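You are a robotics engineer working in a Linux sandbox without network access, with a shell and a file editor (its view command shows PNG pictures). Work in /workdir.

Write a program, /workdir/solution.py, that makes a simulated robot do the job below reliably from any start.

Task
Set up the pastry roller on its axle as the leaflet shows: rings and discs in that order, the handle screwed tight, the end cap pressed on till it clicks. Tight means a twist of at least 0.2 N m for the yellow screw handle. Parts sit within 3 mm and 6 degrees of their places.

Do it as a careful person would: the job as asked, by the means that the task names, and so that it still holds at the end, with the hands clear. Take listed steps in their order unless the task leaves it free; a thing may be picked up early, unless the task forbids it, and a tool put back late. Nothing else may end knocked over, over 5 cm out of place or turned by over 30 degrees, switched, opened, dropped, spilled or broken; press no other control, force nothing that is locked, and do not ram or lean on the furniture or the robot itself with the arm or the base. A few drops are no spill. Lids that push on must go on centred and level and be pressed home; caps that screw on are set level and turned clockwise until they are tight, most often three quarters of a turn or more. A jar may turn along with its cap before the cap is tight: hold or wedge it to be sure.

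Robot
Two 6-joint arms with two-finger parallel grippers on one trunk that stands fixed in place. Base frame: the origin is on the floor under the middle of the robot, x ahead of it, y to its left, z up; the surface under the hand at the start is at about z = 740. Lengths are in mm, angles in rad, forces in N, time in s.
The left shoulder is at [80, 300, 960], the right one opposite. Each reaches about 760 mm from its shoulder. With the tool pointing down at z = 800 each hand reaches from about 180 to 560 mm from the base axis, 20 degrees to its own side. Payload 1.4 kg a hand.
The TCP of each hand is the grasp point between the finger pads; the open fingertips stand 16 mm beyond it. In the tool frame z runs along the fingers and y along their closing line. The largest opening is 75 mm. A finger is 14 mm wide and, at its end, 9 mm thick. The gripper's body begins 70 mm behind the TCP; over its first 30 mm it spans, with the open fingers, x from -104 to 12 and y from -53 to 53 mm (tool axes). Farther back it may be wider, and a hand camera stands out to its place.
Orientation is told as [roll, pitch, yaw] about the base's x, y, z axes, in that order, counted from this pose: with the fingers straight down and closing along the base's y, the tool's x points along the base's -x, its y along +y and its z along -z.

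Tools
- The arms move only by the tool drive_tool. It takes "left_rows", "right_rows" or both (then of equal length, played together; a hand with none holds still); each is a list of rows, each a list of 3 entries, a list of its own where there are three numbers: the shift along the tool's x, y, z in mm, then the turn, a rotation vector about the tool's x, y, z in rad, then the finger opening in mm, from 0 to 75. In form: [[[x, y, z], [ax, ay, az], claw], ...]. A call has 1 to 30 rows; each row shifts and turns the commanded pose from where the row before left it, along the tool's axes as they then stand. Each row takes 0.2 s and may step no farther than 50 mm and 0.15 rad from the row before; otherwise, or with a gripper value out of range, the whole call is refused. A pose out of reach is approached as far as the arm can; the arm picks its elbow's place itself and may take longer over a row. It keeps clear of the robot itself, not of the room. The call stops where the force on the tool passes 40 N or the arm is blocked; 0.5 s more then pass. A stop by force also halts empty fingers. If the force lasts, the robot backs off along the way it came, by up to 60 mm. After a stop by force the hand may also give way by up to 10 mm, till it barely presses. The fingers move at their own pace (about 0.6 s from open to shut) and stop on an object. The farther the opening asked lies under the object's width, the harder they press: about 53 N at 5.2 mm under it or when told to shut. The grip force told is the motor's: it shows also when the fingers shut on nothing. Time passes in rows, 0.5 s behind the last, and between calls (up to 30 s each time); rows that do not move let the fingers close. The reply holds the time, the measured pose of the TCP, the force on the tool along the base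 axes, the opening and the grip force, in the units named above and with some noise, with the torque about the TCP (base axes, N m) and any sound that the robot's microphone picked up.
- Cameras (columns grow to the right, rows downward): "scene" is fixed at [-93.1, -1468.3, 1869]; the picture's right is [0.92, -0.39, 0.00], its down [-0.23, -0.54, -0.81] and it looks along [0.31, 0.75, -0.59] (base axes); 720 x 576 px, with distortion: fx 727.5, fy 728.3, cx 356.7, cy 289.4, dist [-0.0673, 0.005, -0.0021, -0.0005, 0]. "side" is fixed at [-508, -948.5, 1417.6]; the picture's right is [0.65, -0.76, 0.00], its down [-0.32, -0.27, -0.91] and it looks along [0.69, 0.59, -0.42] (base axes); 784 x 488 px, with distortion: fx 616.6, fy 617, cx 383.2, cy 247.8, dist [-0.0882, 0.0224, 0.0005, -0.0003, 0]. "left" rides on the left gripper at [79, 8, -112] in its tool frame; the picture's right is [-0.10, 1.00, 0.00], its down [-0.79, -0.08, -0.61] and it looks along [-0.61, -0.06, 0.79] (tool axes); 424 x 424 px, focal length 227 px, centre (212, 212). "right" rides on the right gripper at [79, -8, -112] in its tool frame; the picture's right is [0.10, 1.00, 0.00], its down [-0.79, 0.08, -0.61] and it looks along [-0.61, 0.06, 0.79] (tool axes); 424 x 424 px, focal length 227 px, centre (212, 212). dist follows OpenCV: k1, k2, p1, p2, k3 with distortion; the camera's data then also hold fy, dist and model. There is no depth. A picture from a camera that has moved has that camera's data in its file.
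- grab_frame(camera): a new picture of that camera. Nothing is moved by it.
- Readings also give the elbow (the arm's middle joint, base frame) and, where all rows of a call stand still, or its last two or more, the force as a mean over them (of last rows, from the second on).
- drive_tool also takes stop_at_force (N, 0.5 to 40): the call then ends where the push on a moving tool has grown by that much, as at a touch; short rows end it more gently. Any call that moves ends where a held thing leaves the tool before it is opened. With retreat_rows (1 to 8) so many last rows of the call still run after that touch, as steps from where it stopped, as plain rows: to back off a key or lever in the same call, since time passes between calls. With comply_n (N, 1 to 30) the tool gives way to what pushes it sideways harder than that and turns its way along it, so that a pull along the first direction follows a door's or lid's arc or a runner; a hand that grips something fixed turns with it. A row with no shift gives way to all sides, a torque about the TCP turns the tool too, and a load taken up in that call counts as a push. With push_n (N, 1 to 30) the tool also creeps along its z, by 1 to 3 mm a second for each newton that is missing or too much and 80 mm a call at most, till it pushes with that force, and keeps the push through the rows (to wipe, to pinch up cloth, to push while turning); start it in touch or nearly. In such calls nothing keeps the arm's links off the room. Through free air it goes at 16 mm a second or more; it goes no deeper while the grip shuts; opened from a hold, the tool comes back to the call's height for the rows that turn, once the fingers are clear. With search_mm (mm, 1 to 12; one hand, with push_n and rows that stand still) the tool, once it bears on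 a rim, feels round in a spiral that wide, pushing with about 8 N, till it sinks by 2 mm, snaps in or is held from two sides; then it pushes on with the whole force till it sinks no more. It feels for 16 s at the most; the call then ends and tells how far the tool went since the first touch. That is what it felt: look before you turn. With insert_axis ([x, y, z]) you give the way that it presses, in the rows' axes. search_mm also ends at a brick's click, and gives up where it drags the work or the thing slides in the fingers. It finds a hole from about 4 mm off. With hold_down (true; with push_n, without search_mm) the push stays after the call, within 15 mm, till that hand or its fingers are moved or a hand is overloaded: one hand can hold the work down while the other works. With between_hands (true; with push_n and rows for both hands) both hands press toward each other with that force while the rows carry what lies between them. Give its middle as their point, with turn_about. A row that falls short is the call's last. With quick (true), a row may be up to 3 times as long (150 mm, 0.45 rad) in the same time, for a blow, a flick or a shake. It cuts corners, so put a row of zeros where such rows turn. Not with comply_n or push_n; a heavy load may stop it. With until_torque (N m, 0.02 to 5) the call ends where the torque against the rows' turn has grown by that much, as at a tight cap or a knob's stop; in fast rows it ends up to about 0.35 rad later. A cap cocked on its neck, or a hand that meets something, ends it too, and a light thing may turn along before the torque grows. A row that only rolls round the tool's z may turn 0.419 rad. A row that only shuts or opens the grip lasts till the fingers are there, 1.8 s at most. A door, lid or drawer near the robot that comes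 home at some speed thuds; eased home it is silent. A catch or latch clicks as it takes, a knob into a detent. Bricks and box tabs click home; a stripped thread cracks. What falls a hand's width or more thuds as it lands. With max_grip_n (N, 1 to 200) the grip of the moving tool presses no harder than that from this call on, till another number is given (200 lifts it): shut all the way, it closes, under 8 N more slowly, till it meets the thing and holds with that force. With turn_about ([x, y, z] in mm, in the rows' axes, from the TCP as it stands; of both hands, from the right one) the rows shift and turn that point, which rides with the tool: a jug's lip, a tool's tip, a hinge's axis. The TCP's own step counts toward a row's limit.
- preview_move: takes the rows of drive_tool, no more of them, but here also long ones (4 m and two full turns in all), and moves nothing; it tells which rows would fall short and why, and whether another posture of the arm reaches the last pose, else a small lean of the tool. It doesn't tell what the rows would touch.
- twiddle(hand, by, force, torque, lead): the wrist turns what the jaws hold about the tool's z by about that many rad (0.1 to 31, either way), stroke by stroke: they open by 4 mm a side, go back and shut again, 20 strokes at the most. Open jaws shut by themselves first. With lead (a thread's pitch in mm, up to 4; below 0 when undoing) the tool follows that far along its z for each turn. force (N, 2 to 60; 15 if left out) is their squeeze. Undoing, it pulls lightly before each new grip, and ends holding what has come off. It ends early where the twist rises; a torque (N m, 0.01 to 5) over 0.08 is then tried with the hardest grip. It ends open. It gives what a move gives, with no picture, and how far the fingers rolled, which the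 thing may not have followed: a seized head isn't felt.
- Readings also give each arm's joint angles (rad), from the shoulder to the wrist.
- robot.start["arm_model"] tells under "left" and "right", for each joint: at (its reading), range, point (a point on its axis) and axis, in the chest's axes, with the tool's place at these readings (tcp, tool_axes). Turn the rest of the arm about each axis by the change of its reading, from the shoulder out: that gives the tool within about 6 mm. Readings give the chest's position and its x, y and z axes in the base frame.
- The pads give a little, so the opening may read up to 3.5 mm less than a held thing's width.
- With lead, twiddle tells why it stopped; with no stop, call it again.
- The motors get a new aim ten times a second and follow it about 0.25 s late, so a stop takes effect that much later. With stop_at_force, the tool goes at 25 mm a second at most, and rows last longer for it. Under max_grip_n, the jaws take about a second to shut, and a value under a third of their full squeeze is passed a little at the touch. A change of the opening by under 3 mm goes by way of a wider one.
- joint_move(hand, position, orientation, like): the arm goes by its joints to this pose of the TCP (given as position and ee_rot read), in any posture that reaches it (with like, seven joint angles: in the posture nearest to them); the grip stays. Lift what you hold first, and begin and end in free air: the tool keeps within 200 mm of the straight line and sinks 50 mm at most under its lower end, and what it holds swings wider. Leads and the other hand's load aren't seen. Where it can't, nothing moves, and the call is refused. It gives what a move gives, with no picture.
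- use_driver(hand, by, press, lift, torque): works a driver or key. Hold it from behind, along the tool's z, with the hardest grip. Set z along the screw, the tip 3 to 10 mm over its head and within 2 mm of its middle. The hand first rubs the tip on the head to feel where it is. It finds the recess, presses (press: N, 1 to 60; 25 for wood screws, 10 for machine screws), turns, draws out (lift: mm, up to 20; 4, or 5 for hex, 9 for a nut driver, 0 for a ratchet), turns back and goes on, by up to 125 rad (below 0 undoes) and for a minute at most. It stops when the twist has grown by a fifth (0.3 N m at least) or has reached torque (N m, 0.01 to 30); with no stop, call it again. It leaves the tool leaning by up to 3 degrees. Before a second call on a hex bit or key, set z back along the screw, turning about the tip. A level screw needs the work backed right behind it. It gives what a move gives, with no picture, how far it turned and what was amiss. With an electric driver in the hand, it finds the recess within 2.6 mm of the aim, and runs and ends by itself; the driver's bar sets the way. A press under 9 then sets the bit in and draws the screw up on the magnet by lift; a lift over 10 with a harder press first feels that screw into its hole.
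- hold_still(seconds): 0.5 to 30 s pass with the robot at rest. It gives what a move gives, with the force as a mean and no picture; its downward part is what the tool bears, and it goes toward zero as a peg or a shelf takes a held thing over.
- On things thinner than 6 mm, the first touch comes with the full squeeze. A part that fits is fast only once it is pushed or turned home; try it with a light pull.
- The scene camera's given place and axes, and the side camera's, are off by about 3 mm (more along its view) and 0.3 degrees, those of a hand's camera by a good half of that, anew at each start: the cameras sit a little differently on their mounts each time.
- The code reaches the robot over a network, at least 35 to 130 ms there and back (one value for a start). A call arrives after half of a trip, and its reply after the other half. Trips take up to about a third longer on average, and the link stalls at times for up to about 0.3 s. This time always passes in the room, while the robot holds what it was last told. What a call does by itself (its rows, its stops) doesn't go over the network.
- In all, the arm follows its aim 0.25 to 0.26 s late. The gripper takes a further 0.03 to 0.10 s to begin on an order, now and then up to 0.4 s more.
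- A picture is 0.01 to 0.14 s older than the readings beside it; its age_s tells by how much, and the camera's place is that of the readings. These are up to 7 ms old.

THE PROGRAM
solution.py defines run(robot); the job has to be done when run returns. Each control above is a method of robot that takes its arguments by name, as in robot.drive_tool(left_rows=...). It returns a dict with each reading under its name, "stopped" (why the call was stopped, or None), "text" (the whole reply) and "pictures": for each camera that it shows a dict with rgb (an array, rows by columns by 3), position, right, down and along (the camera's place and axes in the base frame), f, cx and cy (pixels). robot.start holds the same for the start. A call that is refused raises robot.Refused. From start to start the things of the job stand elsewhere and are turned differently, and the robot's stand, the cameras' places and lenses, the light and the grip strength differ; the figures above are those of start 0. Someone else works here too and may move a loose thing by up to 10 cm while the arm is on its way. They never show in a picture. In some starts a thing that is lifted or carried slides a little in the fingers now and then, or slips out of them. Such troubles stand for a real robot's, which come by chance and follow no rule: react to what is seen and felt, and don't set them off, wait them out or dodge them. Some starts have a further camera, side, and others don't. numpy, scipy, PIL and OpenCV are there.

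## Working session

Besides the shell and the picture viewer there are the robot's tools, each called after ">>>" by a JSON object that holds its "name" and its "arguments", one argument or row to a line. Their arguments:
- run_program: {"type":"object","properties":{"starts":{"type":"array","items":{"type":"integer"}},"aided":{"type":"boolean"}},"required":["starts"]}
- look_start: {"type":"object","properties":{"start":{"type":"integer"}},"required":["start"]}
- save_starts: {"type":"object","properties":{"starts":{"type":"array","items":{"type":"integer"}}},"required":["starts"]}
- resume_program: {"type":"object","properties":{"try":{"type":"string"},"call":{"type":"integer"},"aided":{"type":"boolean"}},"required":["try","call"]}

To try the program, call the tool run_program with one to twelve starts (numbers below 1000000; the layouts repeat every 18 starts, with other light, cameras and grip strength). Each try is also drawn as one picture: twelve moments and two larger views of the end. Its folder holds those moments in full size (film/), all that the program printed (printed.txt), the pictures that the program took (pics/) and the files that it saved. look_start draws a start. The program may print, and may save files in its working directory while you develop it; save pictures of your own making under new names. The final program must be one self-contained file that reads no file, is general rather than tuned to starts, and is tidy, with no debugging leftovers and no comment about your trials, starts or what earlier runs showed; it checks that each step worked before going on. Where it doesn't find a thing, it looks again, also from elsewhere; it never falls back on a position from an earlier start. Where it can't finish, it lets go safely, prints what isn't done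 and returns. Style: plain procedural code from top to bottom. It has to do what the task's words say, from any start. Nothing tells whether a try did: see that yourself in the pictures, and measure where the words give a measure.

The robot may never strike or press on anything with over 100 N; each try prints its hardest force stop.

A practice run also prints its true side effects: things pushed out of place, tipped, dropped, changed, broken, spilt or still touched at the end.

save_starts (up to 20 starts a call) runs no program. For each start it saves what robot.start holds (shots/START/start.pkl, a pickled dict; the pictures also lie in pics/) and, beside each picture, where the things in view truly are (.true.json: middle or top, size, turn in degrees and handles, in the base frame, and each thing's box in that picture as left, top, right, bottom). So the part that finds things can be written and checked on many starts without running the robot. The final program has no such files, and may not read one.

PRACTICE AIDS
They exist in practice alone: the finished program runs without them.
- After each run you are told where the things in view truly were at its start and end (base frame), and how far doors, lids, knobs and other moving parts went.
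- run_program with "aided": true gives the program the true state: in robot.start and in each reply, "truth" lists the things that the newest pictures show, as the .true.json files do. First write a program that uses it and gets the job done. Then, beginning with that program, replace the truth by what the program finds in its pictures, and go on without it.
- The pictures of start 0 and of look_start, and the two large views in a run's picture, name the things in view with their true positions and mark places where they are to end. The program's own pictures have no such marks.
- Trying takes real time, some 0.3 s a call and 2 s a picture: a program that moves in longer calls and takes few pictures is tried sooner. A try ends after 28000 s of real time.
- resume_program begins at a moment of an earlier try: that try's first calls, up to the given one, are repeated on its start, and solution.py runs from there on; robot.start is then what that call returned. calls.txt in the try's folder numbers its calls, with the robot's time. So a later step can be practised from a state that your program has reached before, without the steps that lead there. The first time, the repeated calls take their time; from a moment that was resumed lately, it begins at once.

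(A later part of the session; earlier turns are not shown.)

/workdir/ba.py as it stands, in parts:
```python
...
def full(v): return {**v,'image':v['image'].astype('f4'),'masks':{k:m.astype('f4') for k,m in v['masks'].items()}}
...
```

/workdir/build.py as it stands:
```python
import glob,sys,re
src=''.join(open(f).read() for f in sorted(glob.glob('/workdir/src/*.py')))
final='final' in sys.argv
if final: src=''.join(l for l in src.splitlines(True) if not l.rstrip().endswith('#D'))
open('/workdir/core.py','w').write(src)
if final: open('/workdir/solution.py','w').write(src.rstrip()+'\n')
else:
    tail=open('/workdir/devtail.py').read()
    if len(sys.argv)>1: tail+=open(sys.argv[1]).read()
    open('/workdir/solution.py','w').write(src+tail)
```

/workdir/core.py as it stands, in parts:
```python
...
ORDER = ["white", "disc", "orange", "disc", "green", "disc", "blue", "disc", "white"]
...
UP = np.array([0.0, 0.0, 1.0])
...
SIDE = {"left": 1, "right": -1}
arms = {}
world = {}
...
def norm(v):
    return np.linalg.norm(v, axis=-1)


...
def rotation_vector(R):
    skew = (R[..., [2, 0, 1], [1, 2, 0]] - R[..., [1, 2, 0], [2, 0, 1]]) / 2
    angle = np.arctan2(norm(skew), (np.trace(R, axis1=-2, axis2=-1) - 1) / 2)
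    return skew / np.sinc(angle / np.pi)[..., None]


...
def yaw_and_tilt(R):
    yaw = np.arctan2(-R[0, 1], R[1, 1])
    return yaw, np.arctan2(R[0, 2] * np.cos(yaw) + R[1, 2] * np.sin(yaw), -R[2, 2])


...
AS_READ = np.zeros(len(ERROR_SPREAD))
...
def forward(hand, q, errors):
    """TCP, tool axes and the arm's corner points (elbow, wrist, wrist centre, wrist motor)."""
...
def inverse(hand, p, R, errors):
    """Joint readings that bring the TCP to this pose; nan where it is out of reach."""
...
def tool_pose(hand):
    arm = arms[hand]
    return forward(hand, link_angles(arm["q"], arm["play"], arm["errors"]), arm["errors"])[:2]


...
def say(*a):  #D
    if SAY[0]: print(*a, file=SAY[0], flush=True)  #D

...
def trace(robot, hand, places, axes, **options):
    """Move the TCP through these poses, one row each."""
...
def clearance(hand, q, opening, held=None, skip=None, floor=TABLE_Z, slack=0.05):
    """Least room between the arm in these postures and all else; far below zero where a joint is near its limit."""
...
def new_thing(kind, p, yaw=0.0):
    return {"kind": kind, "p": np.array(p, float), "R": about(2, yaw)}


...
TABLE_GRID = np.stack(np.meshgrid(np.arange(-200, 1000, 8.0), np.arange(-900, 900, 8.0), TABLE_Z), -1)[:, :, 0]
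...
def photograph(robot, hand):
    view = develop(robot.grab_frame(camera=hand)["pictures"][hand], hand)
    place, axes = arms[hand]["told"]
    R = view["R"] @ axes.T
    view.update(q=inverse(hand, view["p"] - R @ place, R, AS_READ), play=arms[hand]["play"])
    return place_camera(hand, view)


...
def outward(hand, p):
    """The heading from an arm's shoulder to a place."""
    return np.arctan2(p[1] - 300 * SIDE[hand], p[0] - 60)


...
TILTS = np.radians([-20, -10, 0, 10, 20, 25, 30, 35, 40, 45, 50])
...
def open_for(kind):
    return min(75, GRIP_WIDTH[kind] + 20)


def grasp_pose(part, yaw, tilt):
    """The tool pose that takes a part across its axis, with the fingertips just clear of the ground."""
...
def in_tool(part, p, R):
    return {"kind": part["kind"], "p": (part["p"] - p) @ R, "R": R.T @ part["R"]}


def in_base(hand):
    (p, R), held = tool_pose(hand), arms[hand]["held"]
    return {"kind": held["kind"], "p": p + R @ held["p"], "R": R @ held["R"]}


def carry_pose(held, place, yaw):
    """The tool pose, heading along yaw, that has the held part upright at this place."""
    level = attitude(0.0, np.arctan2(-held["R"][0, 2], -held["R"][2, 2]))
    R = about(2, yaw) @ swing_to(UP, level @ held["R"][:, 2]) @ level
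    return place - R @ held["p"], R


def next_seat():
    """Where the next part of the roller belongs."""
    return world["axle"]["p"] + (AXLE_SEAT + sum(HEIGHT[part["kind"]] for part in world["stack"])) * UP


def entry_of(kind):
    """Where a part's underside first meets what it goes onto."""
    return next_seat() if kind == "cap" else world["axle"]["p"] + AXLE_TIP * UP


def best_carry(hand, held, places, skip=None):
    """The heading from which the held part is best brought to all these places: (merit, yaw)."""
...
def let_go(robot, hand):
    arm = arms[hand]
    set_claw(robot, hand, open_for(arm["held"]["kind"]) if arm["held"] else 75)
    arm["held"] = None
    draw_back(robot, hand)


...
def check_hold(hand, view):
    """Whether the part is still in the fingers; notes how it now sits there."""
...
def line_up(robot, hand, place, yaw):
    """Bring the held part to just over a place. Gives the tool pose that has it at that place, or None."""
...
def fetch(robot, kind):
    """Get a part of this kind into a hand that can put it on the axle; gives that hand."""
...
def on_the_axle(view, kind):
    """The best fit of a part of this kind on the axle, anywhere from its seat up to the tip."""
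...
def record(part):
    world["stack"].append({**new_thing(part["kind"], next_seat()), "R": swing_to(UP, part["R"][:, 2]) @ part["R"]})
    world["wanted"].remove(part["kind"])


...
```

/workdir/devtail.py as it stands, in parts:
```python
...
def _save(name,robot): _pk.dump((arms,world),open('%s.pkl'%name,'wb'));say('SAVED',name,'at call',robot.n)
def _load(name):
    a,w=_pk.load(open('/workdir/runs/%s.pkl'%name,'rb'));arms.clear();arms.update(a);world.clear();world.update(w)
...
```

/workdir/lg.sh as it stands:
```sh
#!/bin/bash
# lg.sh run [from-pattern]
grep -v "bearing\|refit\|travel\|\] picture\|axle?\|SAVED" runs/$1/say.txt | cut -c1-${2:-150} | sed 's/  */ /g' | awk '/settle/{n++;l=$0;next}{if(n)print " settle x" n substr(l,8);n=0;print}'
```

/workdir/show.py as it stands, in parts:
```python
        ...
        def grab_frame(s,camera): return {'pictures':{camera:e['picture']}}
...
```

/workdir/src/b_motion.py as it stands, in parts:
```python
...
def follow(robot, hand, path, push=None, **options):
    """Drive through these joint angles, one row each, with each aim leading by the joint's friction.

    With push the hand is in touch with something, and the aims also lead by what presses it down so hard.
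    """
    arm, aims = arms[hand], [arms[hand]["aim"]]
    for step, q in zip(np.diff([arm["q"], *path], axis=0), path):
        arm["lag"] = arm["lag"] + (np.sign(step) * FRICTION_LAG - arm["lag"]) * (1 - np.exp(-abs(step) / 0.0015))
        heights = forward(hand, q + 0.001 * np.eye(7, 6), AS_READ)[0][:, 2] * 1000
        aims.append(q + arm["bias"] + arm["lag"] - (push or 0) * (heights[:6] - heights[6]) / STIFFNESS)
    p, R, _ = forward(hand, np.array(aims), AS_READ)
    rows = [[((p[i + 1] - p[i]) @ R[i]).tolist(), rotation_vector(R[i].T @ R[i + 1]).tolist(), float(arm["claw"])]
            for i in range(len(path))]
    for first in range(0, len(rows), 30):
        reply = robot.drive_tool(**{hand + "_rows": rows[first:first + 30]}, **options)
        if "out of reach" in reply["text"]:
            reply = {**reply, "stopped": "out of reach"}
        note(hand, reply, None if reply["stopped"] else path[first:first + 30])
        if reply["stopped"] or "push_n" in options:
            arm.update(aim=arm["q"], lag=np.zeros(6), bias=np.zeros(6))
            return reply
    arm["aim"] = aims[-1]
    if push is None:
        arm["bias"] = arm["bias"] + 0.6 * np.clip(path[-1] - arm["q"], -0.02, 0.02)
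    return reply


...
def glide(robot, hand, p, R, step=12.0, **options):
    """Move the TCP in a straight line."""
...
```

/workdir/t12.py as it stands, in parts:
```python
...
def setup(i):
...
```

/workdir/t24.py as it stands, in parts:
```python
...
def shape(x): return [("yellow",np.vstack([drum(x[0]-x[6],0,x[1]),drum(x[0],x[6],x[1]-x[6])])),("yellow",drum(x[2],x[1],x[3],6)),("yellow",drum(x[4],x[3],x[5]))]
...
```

```bash
cd /workdir; ./lg.sh 010_start1 200 | tail -32; tail -3 runs/012_start0/calls.txt; cat > x3.py <<'E'
def S(h,held,tag):
    a=arms[h];p,R=tool_pose(h);say(tag,'base',p+R@held['p']-entry_of('handle'),'yaw %.1f'%np.degrees(yaw_and_tilt(R)[0]),'F',a['force'],'T',a['torque'],'lag',(a['aim']-a['q'])*1000,a['width'])
def T(robot,h,tag):
    robot.grab_frame(camera='scene');r=robot.last;t=r['truth'];t=t['things'] if isinstance(t,dict) else t
    say(tag,[(x['name'][-6:],x['centre'],x['yaw'],x['tilt']) for x in t if 'handle' in x['name'] or 'axle' in x['name']])
@_wrap
def run(robot):
    _load('012_start0/c1');h='right';arm=arms[h];held=arm['held']
    place=in_base(h)['p'];now=yaw_and_tilt(tool_pose(h)[1])[0]
    for k in range(1,16):
        yaws=np.array([now-0.025*k]*3)
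        r=trace(robot,h,*carry_pose(held,place,yaws),push=0);S(h,held,'aim %.1f'%np.degrees(yaws[0]))
        if k%3==0: T(robot,h,'')
        if 'crack' in r['text']: break
    T(robot,h,'')
E
python3 build.py x3.py
```

```text
Traceback (most recent call last):
 File "solution.py", line 1507, in run
 try: body(r)
 ~~~~^^^
 File "solution.py", line 1520, in run
 stack_part(robot,kind)
 ~~~~~~~~~~^^^^^^^^^^^^
 File "solution.py", line 1459, in stack_part
 let_go(robot, hand)
 ~~~~~~^^^^^^^^^^^^^
 File "solution.py", line 1206, in let_go
 draw_back(robot, hand)
 ~~~~~~~~~^^^^^^^^^^^^^
 File "solution.py", line 1199, in draw_back
 glide(robot, hand, p + ways[np.argmax(room)], R)
 ~~~~~^^^^^^^^^^^^^^^^^^^^^^^^^^^^^^^^^^^^^^^^^^^
 File "solution.py", line 264, in glide
 return trace(robot, hand, p0 + shares[:, None] * (p - p0), axes, **options)
 File "solution.py", line 254, in trace
 return follow(robot, hand, path, **options)
 File "solution.py", line 223, in follow
 reply = robot.drive_tool(**{hand + "_rows": rows[first:first + 30]}, **options)
 File "solution.py", line 1494, in call
 r=getattr(s.r,name)(**kw);s.n+=1
Refused: row 1 steps farther than a row can; nothing moved

calls 175 real 420.0939931869507 cpu 90.368909159
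327 667.4 s drive_tool
328 667.5 s grab_frame
329 667.7 s grab_frame
```

>>> {"name": "resume_program", "arguments": {
  "try": "012_start0",
  "call": 329,
  "aided": true
}}

```text
start 0: the program ran to its end; ended at 687 s after 21 calls; force stops 0; side effects: roller handle is still touched; picture: runs/013_start0/film.png
truly, at the start (base frame, mm): white guide ring middle [401.0, -313.0, 761.0], turned -94.0 degrees; yellow fluted disc middle [328.0, -135.0, 761.0], turned -94.0 degrees; orange ribbed ring middle [521.0, -450.0, 749.0], turned -167.0 degrees; yellow fluted disc middle [407.0, -227.0, 761.0], turned -94.0 degrees; green dotted ring middle [475.0, -41.0, 749.0], turned 1.0 degrees; yellow fluted disc middle [487.0, -320.0, 761.0], turned -94.0 degrees; blue grooved ring middle [320.0, -406.0, 749.0], turned 18.0 degrees; yellow fluted disc middle [322.0, -221.0, 761.0], turned -94.0 degrees; white guide ring middle [500.0, -148.0, 761.0], turned -94.0 degrees; yellow screw handle middle [624.0, -367.0, 772.0], turned 151.0 degrees; black end cap middle [489.0, -537.0, 749.0], turned -15.0 degrees; roller axle middle [388.0, -432.0, 844.0], turned -90.0 degrees; clear gift box middle [383.0, 278.0, 758.0], turned -90.0 degrees; yellow pineapple cookie middle [326.0, 126.0, 757.0], turned -90.0 degrees; brown cocoa cookie middle [392.0, 126.0, 757.0], turned -90.0 degrees; red divider strip middle [517.0, 373.0, 760.0], turned -90.0 degrees
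truly, at the end (base frame, mm): white guide ring middle [388.0, -432.0, 819.0], turned -149.0 degrees; yellow fluted disc middle [388.0, -432.0, 829.0], turned -163.0 degrees; orange ribbed ring middle [388.0, -431.0, 843.0], turned -146.0 degrees; yellow fluted disc middle [388.0, -431.0, 885.0], turned -142.0 degrees; green dotted ring middle [388.0, -431.0, 871.0], turned -59.0 degrees; yellow fluted disc middle [388.0, -431.0, 913.0], turned -75.0 degrees; blue grooved ring middle [388.0, -431.0, 899.0], turned 26.0 degrees; yellow fluted disc middle [388.0, -431.0, 857.0], turned -163.0 degrees; white guide ring middle [388.0, -431.0, 923.0], turned -85.0 degrees; yellow screw handle middle [388.0, -431.0, 960.0], turned 148.0 degrees; black end cap middle [489.0, -537.0, 749.0], turned -15.0 degrees; roller axle middle [388.0, -432.0, 844.0], turned -94.0 degrees; wooden peg board middle [406.0, -227.0, 751.0], turned -94.0 degrees; clear gift box middle [383.0, 278.0, 758.0], turned -90.0 degrees; leaflet middle [767.0, -279.0, 873.0], turned -91.0 degrees; red divider strip middle [517.0, 373.0, 760.0], turned -90.0 degrees
```

```bash
cd /workdir; ./lg.sh 013_start0 220 | grep -v "mean force: \[[^']*', '[^']*'\]$"
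```

```text
aim 10.6 base [ 1.67 0.23 -18.46] yaw 11.2 F [-3.5 -0.3 0.6] T [ 0.04 -0.18 0.19] lag [ 3.41 9.79 -4.65 7.88 9.77 16.8 ] 23.2
aim 9.2 base [ 1.29 0.7 -18.94] yaw 10.9 F [ 0.5 -1.9 0.4] T [ 0.14 -0.27 0.36] lag [ 4.98 -14.07 11.31 -9.88 15.92 36.51] 23.2
aim 7.7 base [ 1.29 0.97 -19.08] yaw 10.3 F [-0.2 -2.8 1. ] T [ 0.24 -0.32 0.49] lag [ 5.12 -16.85 14.11 -14.5 20.28 51.11] 23.2
 [('handle', [389.0, -431.0, 960.0], 163.0, 0), ('r axle', [388.0, -432.0, 844.0], -94.0, 0)]
aim 6.3 base [ 0.77 0.76 -19.02] yaw 8.9 F [ 0.8 -3.9 -0.2] T [ 0.36 -0.3 0.58] lag [ 6.27 -15.91 13.6 -15.62 19.85 53.61] 23.2
aim 4.9 base [ 0.65 0.84 -18.96] yaw 7.6 F [ 0.1 -3.9 -0.7] T [ 0.33 -0.26 0.56] lag [ 6.48 -15.77 13.81 -16.33 20.6 55.01] 23.2
aim 3.4 base [ 1.12 0.59 -18.57] yaw 6.4 F [ 0.5 -3.3 0.7] T [ 0.31 -0.28 0.63] lag [ 7.75 -16.43 15.74 -16.65 22.54 59.32] 23.2
 [('handle', [389.0, -431.0, 960.0], 159.0, 0), ('r axle', [388.0, -432.0, 844.0], -94.0, 0)]
aim 2.0 base [ 0.61 0.65 -19.78] yaw 5.0 F [-0.1 -3.1 1.2] T [ 0.3 -0.33 0.61] lag [ 7.07 -19.89 16.41 -18.57 21.65 60.53] 23.2
aim 0.6 base [ 0.6 0.5 -19.16] yaw 3.7 F [-0.1 -2.8 0.2] T [ 0.29 -0.33 0.67] lag [ 7.45 -21.15 20.8 -23.09 21.93 62.65] 23.2
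aim -0.9 base [ 0.36 0.62 -19.05] yaw 2.5 F [ 0.6 -3.9 0.2] T [ 0.4 -0.11 0.71] lag [ 6.88 -17.2 15.92 -19.2 22.36 65.69] 23.2
 [('handle', [388.0, -431.0, 960.0], 156.0, 0), ('r axle', [388.0, -432.0, 844.0], -94.0, 0)]
aim -2.3 base [ 0.3 0.5 -19.29] yaw 1.2 F [ 0.3 -4. 1.2] T [ 0.34 -0.05 0.78] lag [ 7.35 -17.05 14.76 -17.9 22.94 68.64] 23.3
aim -3.7 base [ 0.46 0.66 -19.32] yaw 0.0 F [ 0.2 -3.1 0.2] T [ 0.27 -0.17 0.76] lag [ 6.86 -19.7 18.32 -21.2 24.66 72.52] 23.3
aim -5.2 base [ -0.23 0.36 -19.18] yaw -1.6 F [-0.1 -3.2 1. ] T [ 0.41 -0.11 0.8 ] lag [ 5.42 -16.13 14.6 -19.09 20.5 70.33] 23.3
 [('handle', [388.0, -431.0, 960.0], 152.0, 0), ('r axle', [388.0, -432.0, 844.0], -94.0, 0)]
aim -6.6 base [ -0.12 0.36 -19.35] yaw -2.8 F [ 0.1 -3.6 1.3] T [ 0.41 -0.01 0.81] lag [ 6.01 -15.36 12.61 -16.57 22.45 75.08] 23.3
aim -8.0 base [ -0.38 0.32 -19.74] yaw -4.2 F [ 0.2 -3.4 1.2] T [ 0.45 -0.07 0.84] lag [ 5.64 -15.38 11.33 -15.64 21.51 74.76] 23.3
aim -9.5 base [ -0.02 0.4 -18.87] yaw -5.3 F [ 0.3 -4.7 1.1] T [ 0.44 -0.03 0.87] lag [ 6.3 -14.19 12.78 -16.29 24.67 80.38] 23.3
 [('handle', [388.0, -431.0, 960.0], 148.0, 0), ('r axle', [388.0, -432.0, 844.0], -94.0, 0)]
 [('handle', [388.0, -431.0, 960.0], 148.0, 0), ('r axle', [388.0, -432.0, 844.0], -94.0, 0)]
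calls 21 real 52.35263776779175 cpu 1.5038163
```

```bash
cd /workdir; ./lg.sh 010_start1 200 | grep -B22 Traceback | head -40; cat t12.py; cat s1.py | head -20
```

```text
 seen disc [290.95 48.09 756. ] [ 0.02 -0.04 0. ] [0. 0. 1.] 0.89 True [0.78 0.81 0.89]
 settle x3 [ 1.21 0.29 -0.29]
 grip 51.6 [ 1.83 -0.31 0.14]
 hold [ 4.57 -0.03 10.05] [ 0.18 0.06 -0.16] [ 0. -0. -0.] 0.96 0.96 51.6
 hold [4.75 0.03 9.89] [ 0.22 0.01 -0.14] [-0. 0. 0.] 0.90 0.90 51.6
 hold [4.97 0.04 9.74] [ 0.02 0.02 -0.05] [-0. -0. 0.] 0.90 0.90 51.6
 settle x1 [ 0.59 -0.31 0.92]
 sink [ 0.27 -0.6 0.93] [ 2.9 -2.1 0.6]
 sink [-0.3 0.27 -1.7 ] [ 2.4 -2.3 0.2]
 down 78.3816822085202 [ -0.12 -0.93 -71.57] [-0.3 -0.6 0.6]
 on axle disc [-0.14 0.6 0.68] [-0.01 0.01 1. ] 0.84 1
PLAN green [334.86 -57.4 746.91] ('left', np.float64(-0.9152157402125516), np.float64(0.5235987755982988), None)
 seen green [334.25 -58.6 745.01] [-0.61 -1.2 -1.91] [-0.15 -0.14 0.98] 0.87 False [0.95 0.87]
 settle x7 [0.27 0.5 0.49]
 grip 43.0 [ 0.36 -3.54 1.03]
 hold [11.87 0.09 17.07] [-1.15 -0.17 1.21] [-0.04 0.01 0.03] 0.78 0.86 43.0
 hold [10.72 -0.08 18.28] [-0.23 -0.05 0.19] [-0.01 -0.01 0. ] 0.78 0.78 43.0
 hold [10.49 -0.13 18.47] [-0.06 0.09 0.14] [-0. -0.01 0. ] 0.79 0.79 43.0
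 settle x8 [-1.2 -0.48 -0.89]
 sink [1.85 0.08 3.49] [ 4.3 -2.8 1.1]
 sink [ 0.64 -0.04 0.46] [ 2.2 -1.5 0.5]
 down 77.0 [ 2.19 -1.97 -47.13] [-3.1 2.6 7. ]
Traceback (most recent call last):
from core import *
from s1 import tr,KN
import pickle,time,sys,json
AX={5:(509,-102),7:(509,-102),12:(474,4),14:(474,-66),15:(438,-31),16:(388,-482),17:(438,-31)}
def setup(i):
    s=pickle.load(open(f'shots/{i}/start.pkl','rb'));T=tr(i);world.clear();world.update(parts=[],stack=[])
    for h in SIDE: meet_arm(s,h);y=.8*SIDE[h];arms[h]['q']=inverse(h,np.array([60,300*SIDE[h],1070])+220*heading(np.float64(y)),attitude(y,.35),AS_READ)
    arms['right']['sightings']=[1]*9
    world['board']=new_thing('board',[*T[3]['centre'][:2],740],np.radians(T[3]['yaw']))
    A=[x['centre'][:2] for f in('scene','side','right') for x in (json.load(open(f'shots/{i}/pics/000_{f}.true.json'))['things'] if f in s['pictures'] else []) if 'axle' in x['name']]
    a=A[0] if A else AX[i];world['axle']=new_thing('axle',[*a,740]);hd=heading(np.float64(0 if i in(0,4,6,9,10,16) else np.pi/4));world['leaflet']=(world['axle']['p']+298*hd,hd)
    for x in T[:11]:
        k=KN[x['name']];world['parts'].append({**new_thing(k,np.array(x['centre'])-UP*HEIGHT[k]/2,np.radians(x['yaw'])),'level':True})
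if __name__=='__main__':
  for i in map(int,sys.argv[1:]) if sys.argv[1:] else range(18):
    setup(i);t=time.time();o=[]
    for k in ORDER+['handle','cap']:
        C=[(plan(p),p) for p in world['parts'] if p['kind']==k];C.sort(key=lambda c:(c[0] is None,c[0] is not None and c[0][3] is not None));pl,p=C[0]
        o.append(k[0].upper()+'!!%s'%p['p'][:2] if pl is None else k[0]+pl[0][0].upper()+'%d'%round(np.degrees(pl[2]))+('' if pl[3] is None else '*'))
        world['parts']=[x for x in world['parts'] if x is not p];world['stack'].append(new_thing(k,next_seat()))
    print(i,*o,'%.0fs'%(time.time()-t),flush=True)
from core import *
import core,pickle,json,time,sys
np.set_printoptions(suppress=True,linewidth=200,precision=1)
KN={'white guide ring':'white','yellow fluted disc':'disc','orange ribbed ring':'orange','green dotted ring':'green','blue grooved ring':'blue','yellow screw handle':'handle','black end cap':'cap'}
def tr(i):
    T=json.load(open(f'shots/{i}/pics/000_scene.true.json'))['things'];return T
if __name__=='__main__':
 for i in (map(int,sys.argv[1:]) if sys.argv[1:] else range(18)):
  s=pickle.load(open(f'shots/{i}/start.pkl','rb'));T=tr(i)
  for cam in('scene','side'):
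    if cam not in s['pictures']: continue
    world.clear();t=time.time();v=develop(s['pictures'][cam],cam);sc,b=find_board(v);world['board']=b;world['stack']=[]
    ax=spot(v,'axle',TABLE_Z);A=[x['centre'] for x in T if 'axle' in x['name']]
    o=f"{i} {cam} board {sc:.2f} {norm((b['p']-T[3]['centre'])[:2]):.0f} axle {[round(float(a[0]),2) for a in ax]} {norm((ax[0][1]-A[0])[:2]) if A and ax else -1:.0f} leaf {np.array(find_leaflet(v))*[10,57.3,1]}"
    if not ax: print(o);continue
    world['axle']=new_thing('axle',ax[0][1]);good=[];bad=[]
    for sc,th in find_parts(v,HEIGHT):
        d=min(norm((th['p']-x['centre'])[:2]) for x in T if KN.get(x['name'])==th['kind'])
        (good if d<15 else bad).append((th['kind'],round(float(sc),2),int(d)))
    print(o,len(good),'low',good[-2:],'maxerr',max(g[2] for g in good),'BAD',bad,'%.1fs'%(time.time()-t))
```

```bash
cd /workdir; python3 - <<'E'
import re
s=open('t12.py').read()
s=s.replace("world.update(parts=[],stack=[])","world.update(parts=[],stack=[]);world['from clutter']=np.full(TABLE_GRID.shape[:2],999.)")
open('t12.py','w').write(s)
E
cat > t27.py <<'E'
from t12 import *
for i in (0,1,2,4,6,8,9,10,12,15):
    setup(i);H=[p for p in world['parts'] if p['kind']=='handle'][0]
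    world['parts']=[]
    for k in ORDER: world['stack'].append(new_thing(k,next_seat()))
    print(i,world['axle']['p'],H['p'])
    tip=entry_of('handle')
    for hand in SIDE:
        o=[]
        for tilt in TILTS:
            held=in_tool(H,*grasp_pose(H,0.0,tilt))
            yaws, room = outward(hand, tip) + np.radians(np.arange(-120, 121, 5)), 99
            for place in (tip + 22 * UP, next_seat()):
                q = inverse(hand, *carry_pose(held, place, yaws), arms[hand]["errors"])
                room = np.minimum(room, clearance(hand, q, open_for("handle"), slack=0.1))
            ok=''.join('x' if r>4 else ' ' for r in room);o.append(max([len(w)-1 for w in ok.split()]+[0])*5)
        print('  ',hand,o)
E
python3 t27.py
```

```text
0 [ 388. -432.  740.] [ 624. -367.  740.]
   left [0, 0, 0, 0, 0, 0, 0, 0, 0, 0, 0]
   right [20, 20, 0, 150, 160, 160, 160, 160, 150, 150, 150]
1 [474. -66. 740.] [588.  71. 740.]
   left [0, 0, 0, 0, 0, 0, 0, 40, 80, 90, 110]
   right [0, 0, 0, 0, 60, 100, 110, 120, 130, 130, 140]
2 [ 509. -102.  740.] [416. 293. 740.]
   left [0, 0, 0, 0, 0, 0, 0, 0, 0, 30, 70]
   right [0, 0, 0, 0, 0, 80, 100, 120, 120, 130, 130]
4 [ 388. -132.  740.] [270.  23. 740.]
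   left [0, 0, 0, 0, 0, 0, 0, 60, 90, 100, 110]
   right [20, 20, 0, 140, 150, 150, 150, 150, 150, 150, 150]
6 [ 388. -382.  740.] [ 377. -478.  740.]
   left [0, 0, 0, 0, 0, 0, 0, 0, 0, 0, 0]
   right [25, 25, 15, 160, 160, 160, 160, 160, 160, 150, 150]
8 [509. -31. 740.] [603. -45. 740.]
   left [0, 0, 0, 0, 0, 0, 0, 30, 70, 90, 100]
   right [0, 0, 0, 0, 0, 0, 60, 90, 110, 120, 120]
9 [ 338. -482.  740.] [ 442. -540.  740.]
   left [0, 0, 0, 0, 0, 0, 0, 0, 0, 0, 0]
   right [25, 25, 25, 170, 160, 160, 160, 160, 160, 150, 150]
10 [ 388. -482.  740.] [ 606. -240.  740.]
   left [0, 0, 0, 0, 0, 0, 0, 0, 0, 0, 0]
   right [20, 15, 0, 130, 150, 150, 150, 150, 150, 150, 150]
12 [474.   4. 740.] [523.  79. 740.]
   left [0, 0, 0, 0, 0, 30, 80, 110, 120, 120, 130]
   right [0, 0, 0, 0, 0, 0, 80, 100, 110, 120, 130]
15 [438. -31. 740.] [546. 153. 740.]
   left [0, 0, 0, 0, 0, 60, 90, 110, 120, 130, 130]
   right [5, 0, 0, 0, 80, 110, 120, 130, 130, 140, 140]
```

```bash
cd /workdir; python3 - <<'E'
s=open('src/b_motion.py').read()
old=s[s.index("    p, R, _ = forward(hand, np.array(aims), AS_READ)\n    rows"):s.index("    for first in range(0, len(rows), 30):")]
new='''    p, R, _ = forward(hand, np.array(aims[:2]), AS_READ)
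    lead_in = int(max(norm(p[1] - p[0]) / 40, norm(rotation_vector(R[0].T @ R[1])) / 0.135))
    aims[:2], path = np.linspace(*aims[:2], lead_in + 2), np.vstack([path[0]] * lead_in + [path])
    p, R, _ = forward(hand, np.array(aims), AS_READ)
    rows = [[((p[i + 1] - p[i]) @ R[i]).tolist(), rotation_vector(R[i].T @ R[i + 1]).tolist(), float(arm["claw"])]
            for i in range(len(path))]
'''
s=s.replace(old,new).replace('''if reply["stopped"] or "push_n" in options:''','''if reply["stopped"]:''')
open('src/b_motion.py','w').write(s)
E
cat > x4.py <<'E'
def S(h,tag):
    a=arms[h];say(tag,'base',in_base(h)['p']-entry_of('cap'),'F',a['force'],'T',a['torque'],'lag',(a['aim']-a['q'])*1000,a['width'])
def T(robot,h,tag):
    r=robot.last;t=r['truth'];t=t['things'] if isinstance(t,dict) else t
    say(tag,[(x['name'][-6:],x['centre'],x['yaw'],x['tilt']) for x in t if 'handle' in x['name'] or 'cap' in x['name']])
@_wrap
def run(robot):
    _load('012_start0/c1');h='right';arm=arms[h]
    part=in_base(h);let_go(robot,h)
    seen=on_the_axle(photograph(robot,h),'handle');record(seen)
    h=fetch(robot,'cap');_save('cap',robot);arm=arms[h]
    tip=entry_of('cap')
    merit, yaw = best_carry(h, arm["held"], [tip + 22 * UP, tip - 7 * UP])
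    p,R=line_up(robot,h,tip,yaw);photograph(robot,h);T(robot,h,'over');_save('cap1',robot)
    for d in (0,3,6):
        glide(robot,h,p-d*UP,R,step=3,push=0);S(h,'down %d'%d)
    photograph(robot,h);T(robot,h,'set')
    for f in (5,10,15,20,25,30):
        z=tool_pose(h)[0][2]
        r=trace(robot,h,np.array([np.r_[p[:2],z]]*4),np.array([R]*4),push=f);S(h,'push %d'%f)
        check_hold(h,photograph(robot,h));T(robot,h,'')
        if 'click' in r['text']: break
    glide(robot,h,*tool_pose(h),push=0);let_go(robot,h);photograph(robot,h);T(robot,h,'end');_save('cap2',robot)
E
python3 build.py x4.py
```

```text
(no output)
```

>>> {"name": "resume_program", "arguments": {
  "try": "012_start0",
  "call": 329,
  "aided": true
}}

```text
start 0: the program ran to its end; ended at 708 s after 37 calls; force stops 0; side effects: none; picture: runs/014_start0/film.png
truly, at the start (base frame, mm): white guide ring middle [401.0, -313.0, 761.0], turned -94.0 degrees; yellow fluted disc middle [328.0, -135.0, 761.0], turned -94.0 degrees; orange ribbed ring middle [521.0, -450.0, 749.0], turned -167.0 degrees; yellow fluted disc middle [407.0, -227.0, 761.0], turned -94.0 degrees; green dotted ring middle [475.0, -41.0, 749.0], turned 1.0 degrees; yellow fluted disc middle [487.0, -320.0, 761.0], turned -94.0 degrees; blue grooved ring middle [320.0, -406.0, 749.0], turned 18.0 degrees; yellow fluted disc middle [322.0, -221.0, 761.0], turned -94.0 degrees; white guide ring middle [500.0, -148.0, 761.0], turned -94.0 degrees; yellow screw handle middle [624.0, -367.0, 772.0], turned 151.0 degrees; black end cap middle [489.0, -537.0, 749.0], turned -15.0 degrees; roller axle middle [388.0, -432.0, 844.0], turned -90.0 degrees; clear gift box middle [383.0, 278.0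, 758.0], turned -90.0 degrees; yellow pineapple cookie middle [326.0, 126.0, 757.0], turned -90.0 degrees; brown cocoa cookie middle [392.0, 126.0, 757.0], turned -90.0 degrees; red divider strip middle [517.0, 373.0, 760.0], turned -90.0 degrees
truly, at the end (base frame, mm): white guide ring middle [388.0, -432.0, 819.0], turned -144.0 degrees; yellow fluted disc middle [388.0, -432.0, 829.0], turned -159.0 degrees; orange ribbed ring middle [388.0, -432.0, 843.0], turned -141.0 degrees; yellow fluted disc middle [388.0, -432.0, 885.0], turned -137.0 degrees; green dotted ring middle [388.0, -432.0, 871.0], turned -54.0 degrees; yellow fluted disc middle [388.0, -432.0, 913.0], turned -70.0 degrees; blue grooved ring middle [388.0, -432.0, 899.0], turned 31.0 degrees; yellow fluted disc middle [388.0, -432.0, 857.0], turned -158.0 degrees; white guide ring middle [388.0, -432.0, 923.0], turned -79.0 degrees; yellow screw handle middle [388.0, -432.0, 960.0], turned 167.0 degrees; black end cap middle [388.0, -432.0, 993.0], turned -25.0 degrees; roller axle middle [388.0, -432.0, 844.0], turned -90.0 degrees; wooden peg board middle [406.0, -227.0, 751.0], turned -94.0 degrees; clear gift box middle [383.0, 278.0, 758.0], turned -90.0 degrees; red divider strip middle [517.0, 373.0, 760.0], turned -90.0 degrees
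```

```bash
cd /workdir; sed -i 's/^grep -v "bearing/grep -v "NOTE \\[.left_mean force[^'"'"']*., .right_mean force[^'"'"']*.\\]$\\|bearing/' lg.sh; cat lg.sh; ./lg.sh 014_start0 220
```

```text
#!/bin/bash
# lg.sh run [from-pattern]
grep -v "NOTE \[.left_mean force[^']*., .right_mean force[^']*.\]$\|bearing\|refit\|travel\|\] picture\|axle?\|SAVED" runs/$1/say.txt | cut -c1-${2:-150} | sed 's/  */ /g' | awk '/settle/{n++;l=$0;next}{if(n)print " settle x" n substr(l,8);n=0;print}'
 on axle handle [ 0.36 1.05 -1.62] [-0. 0. 1.] 1.00 1
PLAN cap [ 490.38 -543.81 740. ] ('right', np.float64(-0.2536146143201065), np.float64(0.5235987755982988), None)
 seen cap [ 491.05 -541.98 740. ] [0.67 1.82 0. ] [0. 0. 1.] 1.00 True [0.97 0.88 1. ]
 settle x1 [-0.57 0.74 1.16]
 grip 26.8 [-0.59 0.09 0.63]
 hold [ 7.92 0.06 17.92] [ 0.16 0.11 -0.19] [ 0. 0.01 -0. ] 0.86 0.86 26.8
 hold [ 8.07 0.17 17.73] [ 0.09 0. -0.23] [ 0. 0.01 -0. ] 0.90 0.90 26.8
 hold [ 8.16 0.17 17.5 ] [ 0.1 -0.05 -0.17] [ 0. 0.01 -0. ] 0.92 0.92 26.8
 settle x1 [-0.1 0.01 0.3 ]
over [('handle', [388.0, -432.0, 960.0], 165.0, 0), ('nd cap', [388.0, -432.0, 1005.0], -25.0, 1)]
down 0 base [-0.27 -0.18 -1.16] F [1.1 0.2 0.6] T [-0.03 0.03 -0.03] lag [ 0.39 -4.18 12.01 -11.86 -6.43 -4.63] 26.8
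down 3 base [-0.04 0.58 -4.77] F [ 1.3 -0.8 1.4] T [ 0.05 -0.01 0.02] lag [ 0.89 -1.74 10.66 -10.82 -5.14 -1.9 ] 26.8
down 6 base [ 0.36 -0.73 -6.52] F [-1.2 -0.7 -0.4] T [ 0.01 -0.05 0.05] lag [ 1.28 -3.98 18.14 -14.76 -5.15 -4.89] 26.8
set [('handle', [388.0, -432.0, 960.0], 165.0, 0), ('nd cap', [389.0, -433.0, 994.0], -25.0, 1)]
push 5 base [ 0.97 -0.49 -6.67] F [-0.3 -0.6 4.9] T [ 0. 0.07 -0.06] lag [ 1.31 6.47 32.4 1.03 -12.45 -12.64] 26.8
 hold [ 8.26 0.13 17.33] [-0.06 -0.07 0.13] [ 0.03 0.01 -0.02] 0.86 0.94 26.8
 [('handle', [389.0, -433.0, 960.0], 165.0, 0), ('nd cap', [389.0, -433.0, 994.0], -25.0, 1)]
push 10 base [ 2.25 -1.07 -7.05] F [0. 0.7 8.8] T [ 0.01 -0.01 -0.04] lag [ 1.36 35.91 39.03 22.04 -12.02 -13.73] 26.8
 hold [ 8.2 0.05 17.46] [-0.02 0.02 -0.16] [-0. 0. 0.] 0.92 0.92 26.8
 [('handle', [390.0, -433.0, 960.0], 165.0, 1), ('nd cap', [391.0, -433.0, 993.0], -25.0, 1)]
 [26] NOTE ['left_mean force: [0.41, 0.08, -0.06]', 'right_mean force: [-1.04, 0.23, 13.48]', 'heard: snap']
push 15 base [ 2.82 -1.04 -8.18] F [-1.1 0.1 14.2] T [0.02 0.09 0.03] lag [ 2.38 49.53 58.72 29.6 -9.46 -12.61] 26.8
 hold [ 8.17 0.07 17.3 ] [-0.05 0.01 -0.01] [-0.01 -0.01 0. ] 0.90 0.90 26.8
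 [('handle', [391.0, -433.0, 960.0], 166.0, 1), ('nd cap', [391.0, -434.0, 993.0], -25.0, 0)]
push 20 base [ 3.88 -1.5 -7.75] F [-1.9 0.4 16.8] T [-0.02 0.07 0.04] lag [ 2.08 63.41 77.99 52.27 -1.25 -5.34] 26.8
 hold [ 8.12 0.08 17.29] [-0.08 0.01 0.06] [-0.01 -0. 0. ] 0.89 0.89 26.8
 [('handle', [392.0, -434.0, 960.0], 166.0, 1), ('nd cap', [392.0, -434.0, 993.0], -25.0, 1)]
push 25 base [ 5.38 -2.06 -11.93] F [-2.8 1.3 20.6] T [-0.02 -0.05 0.06] lag [ 2.26 88.75 86.62 63.5 2.59 -2.28] 26.8
 hold [ 8.04 0.1 17.35] [-0.08 0.1 0.08] [-0.01 -0.01 0. ] 0.88 0.88 26.8
 [('handle', [393.0, -434.0, 960.0], 167.0, 2), ('nd cap', [394.0, -435.0, 993.0], -25.0, 1)]
push 30 base [ 5.58 -1.96 -14.71] F [-2.8 2.2 25.3] T [-0.07 -0.08 0.04] lag [ 2.11 100.19 102.53 87.74 4.61 -3.06] 26.8
 hold [ 7.96 0.2 17.43] [ 1.01 -0.11 -1.11] [-0.08 0. 0.05] 0.85 0.92 26.8
 [('handle', [394.0, -435.0, 960.0], 167.0, 2), ('nd cap', [395.0, -435.0, 993.0], -25.0, 2)]
end [('handle', [388.0, -432.0, 960.0], 167.0, 0), ('nd cap', [388.0, -432.0, 993.0], -25.0, 0)]
calls 37 real 66.93383765220642 cpu 2.874052989
```

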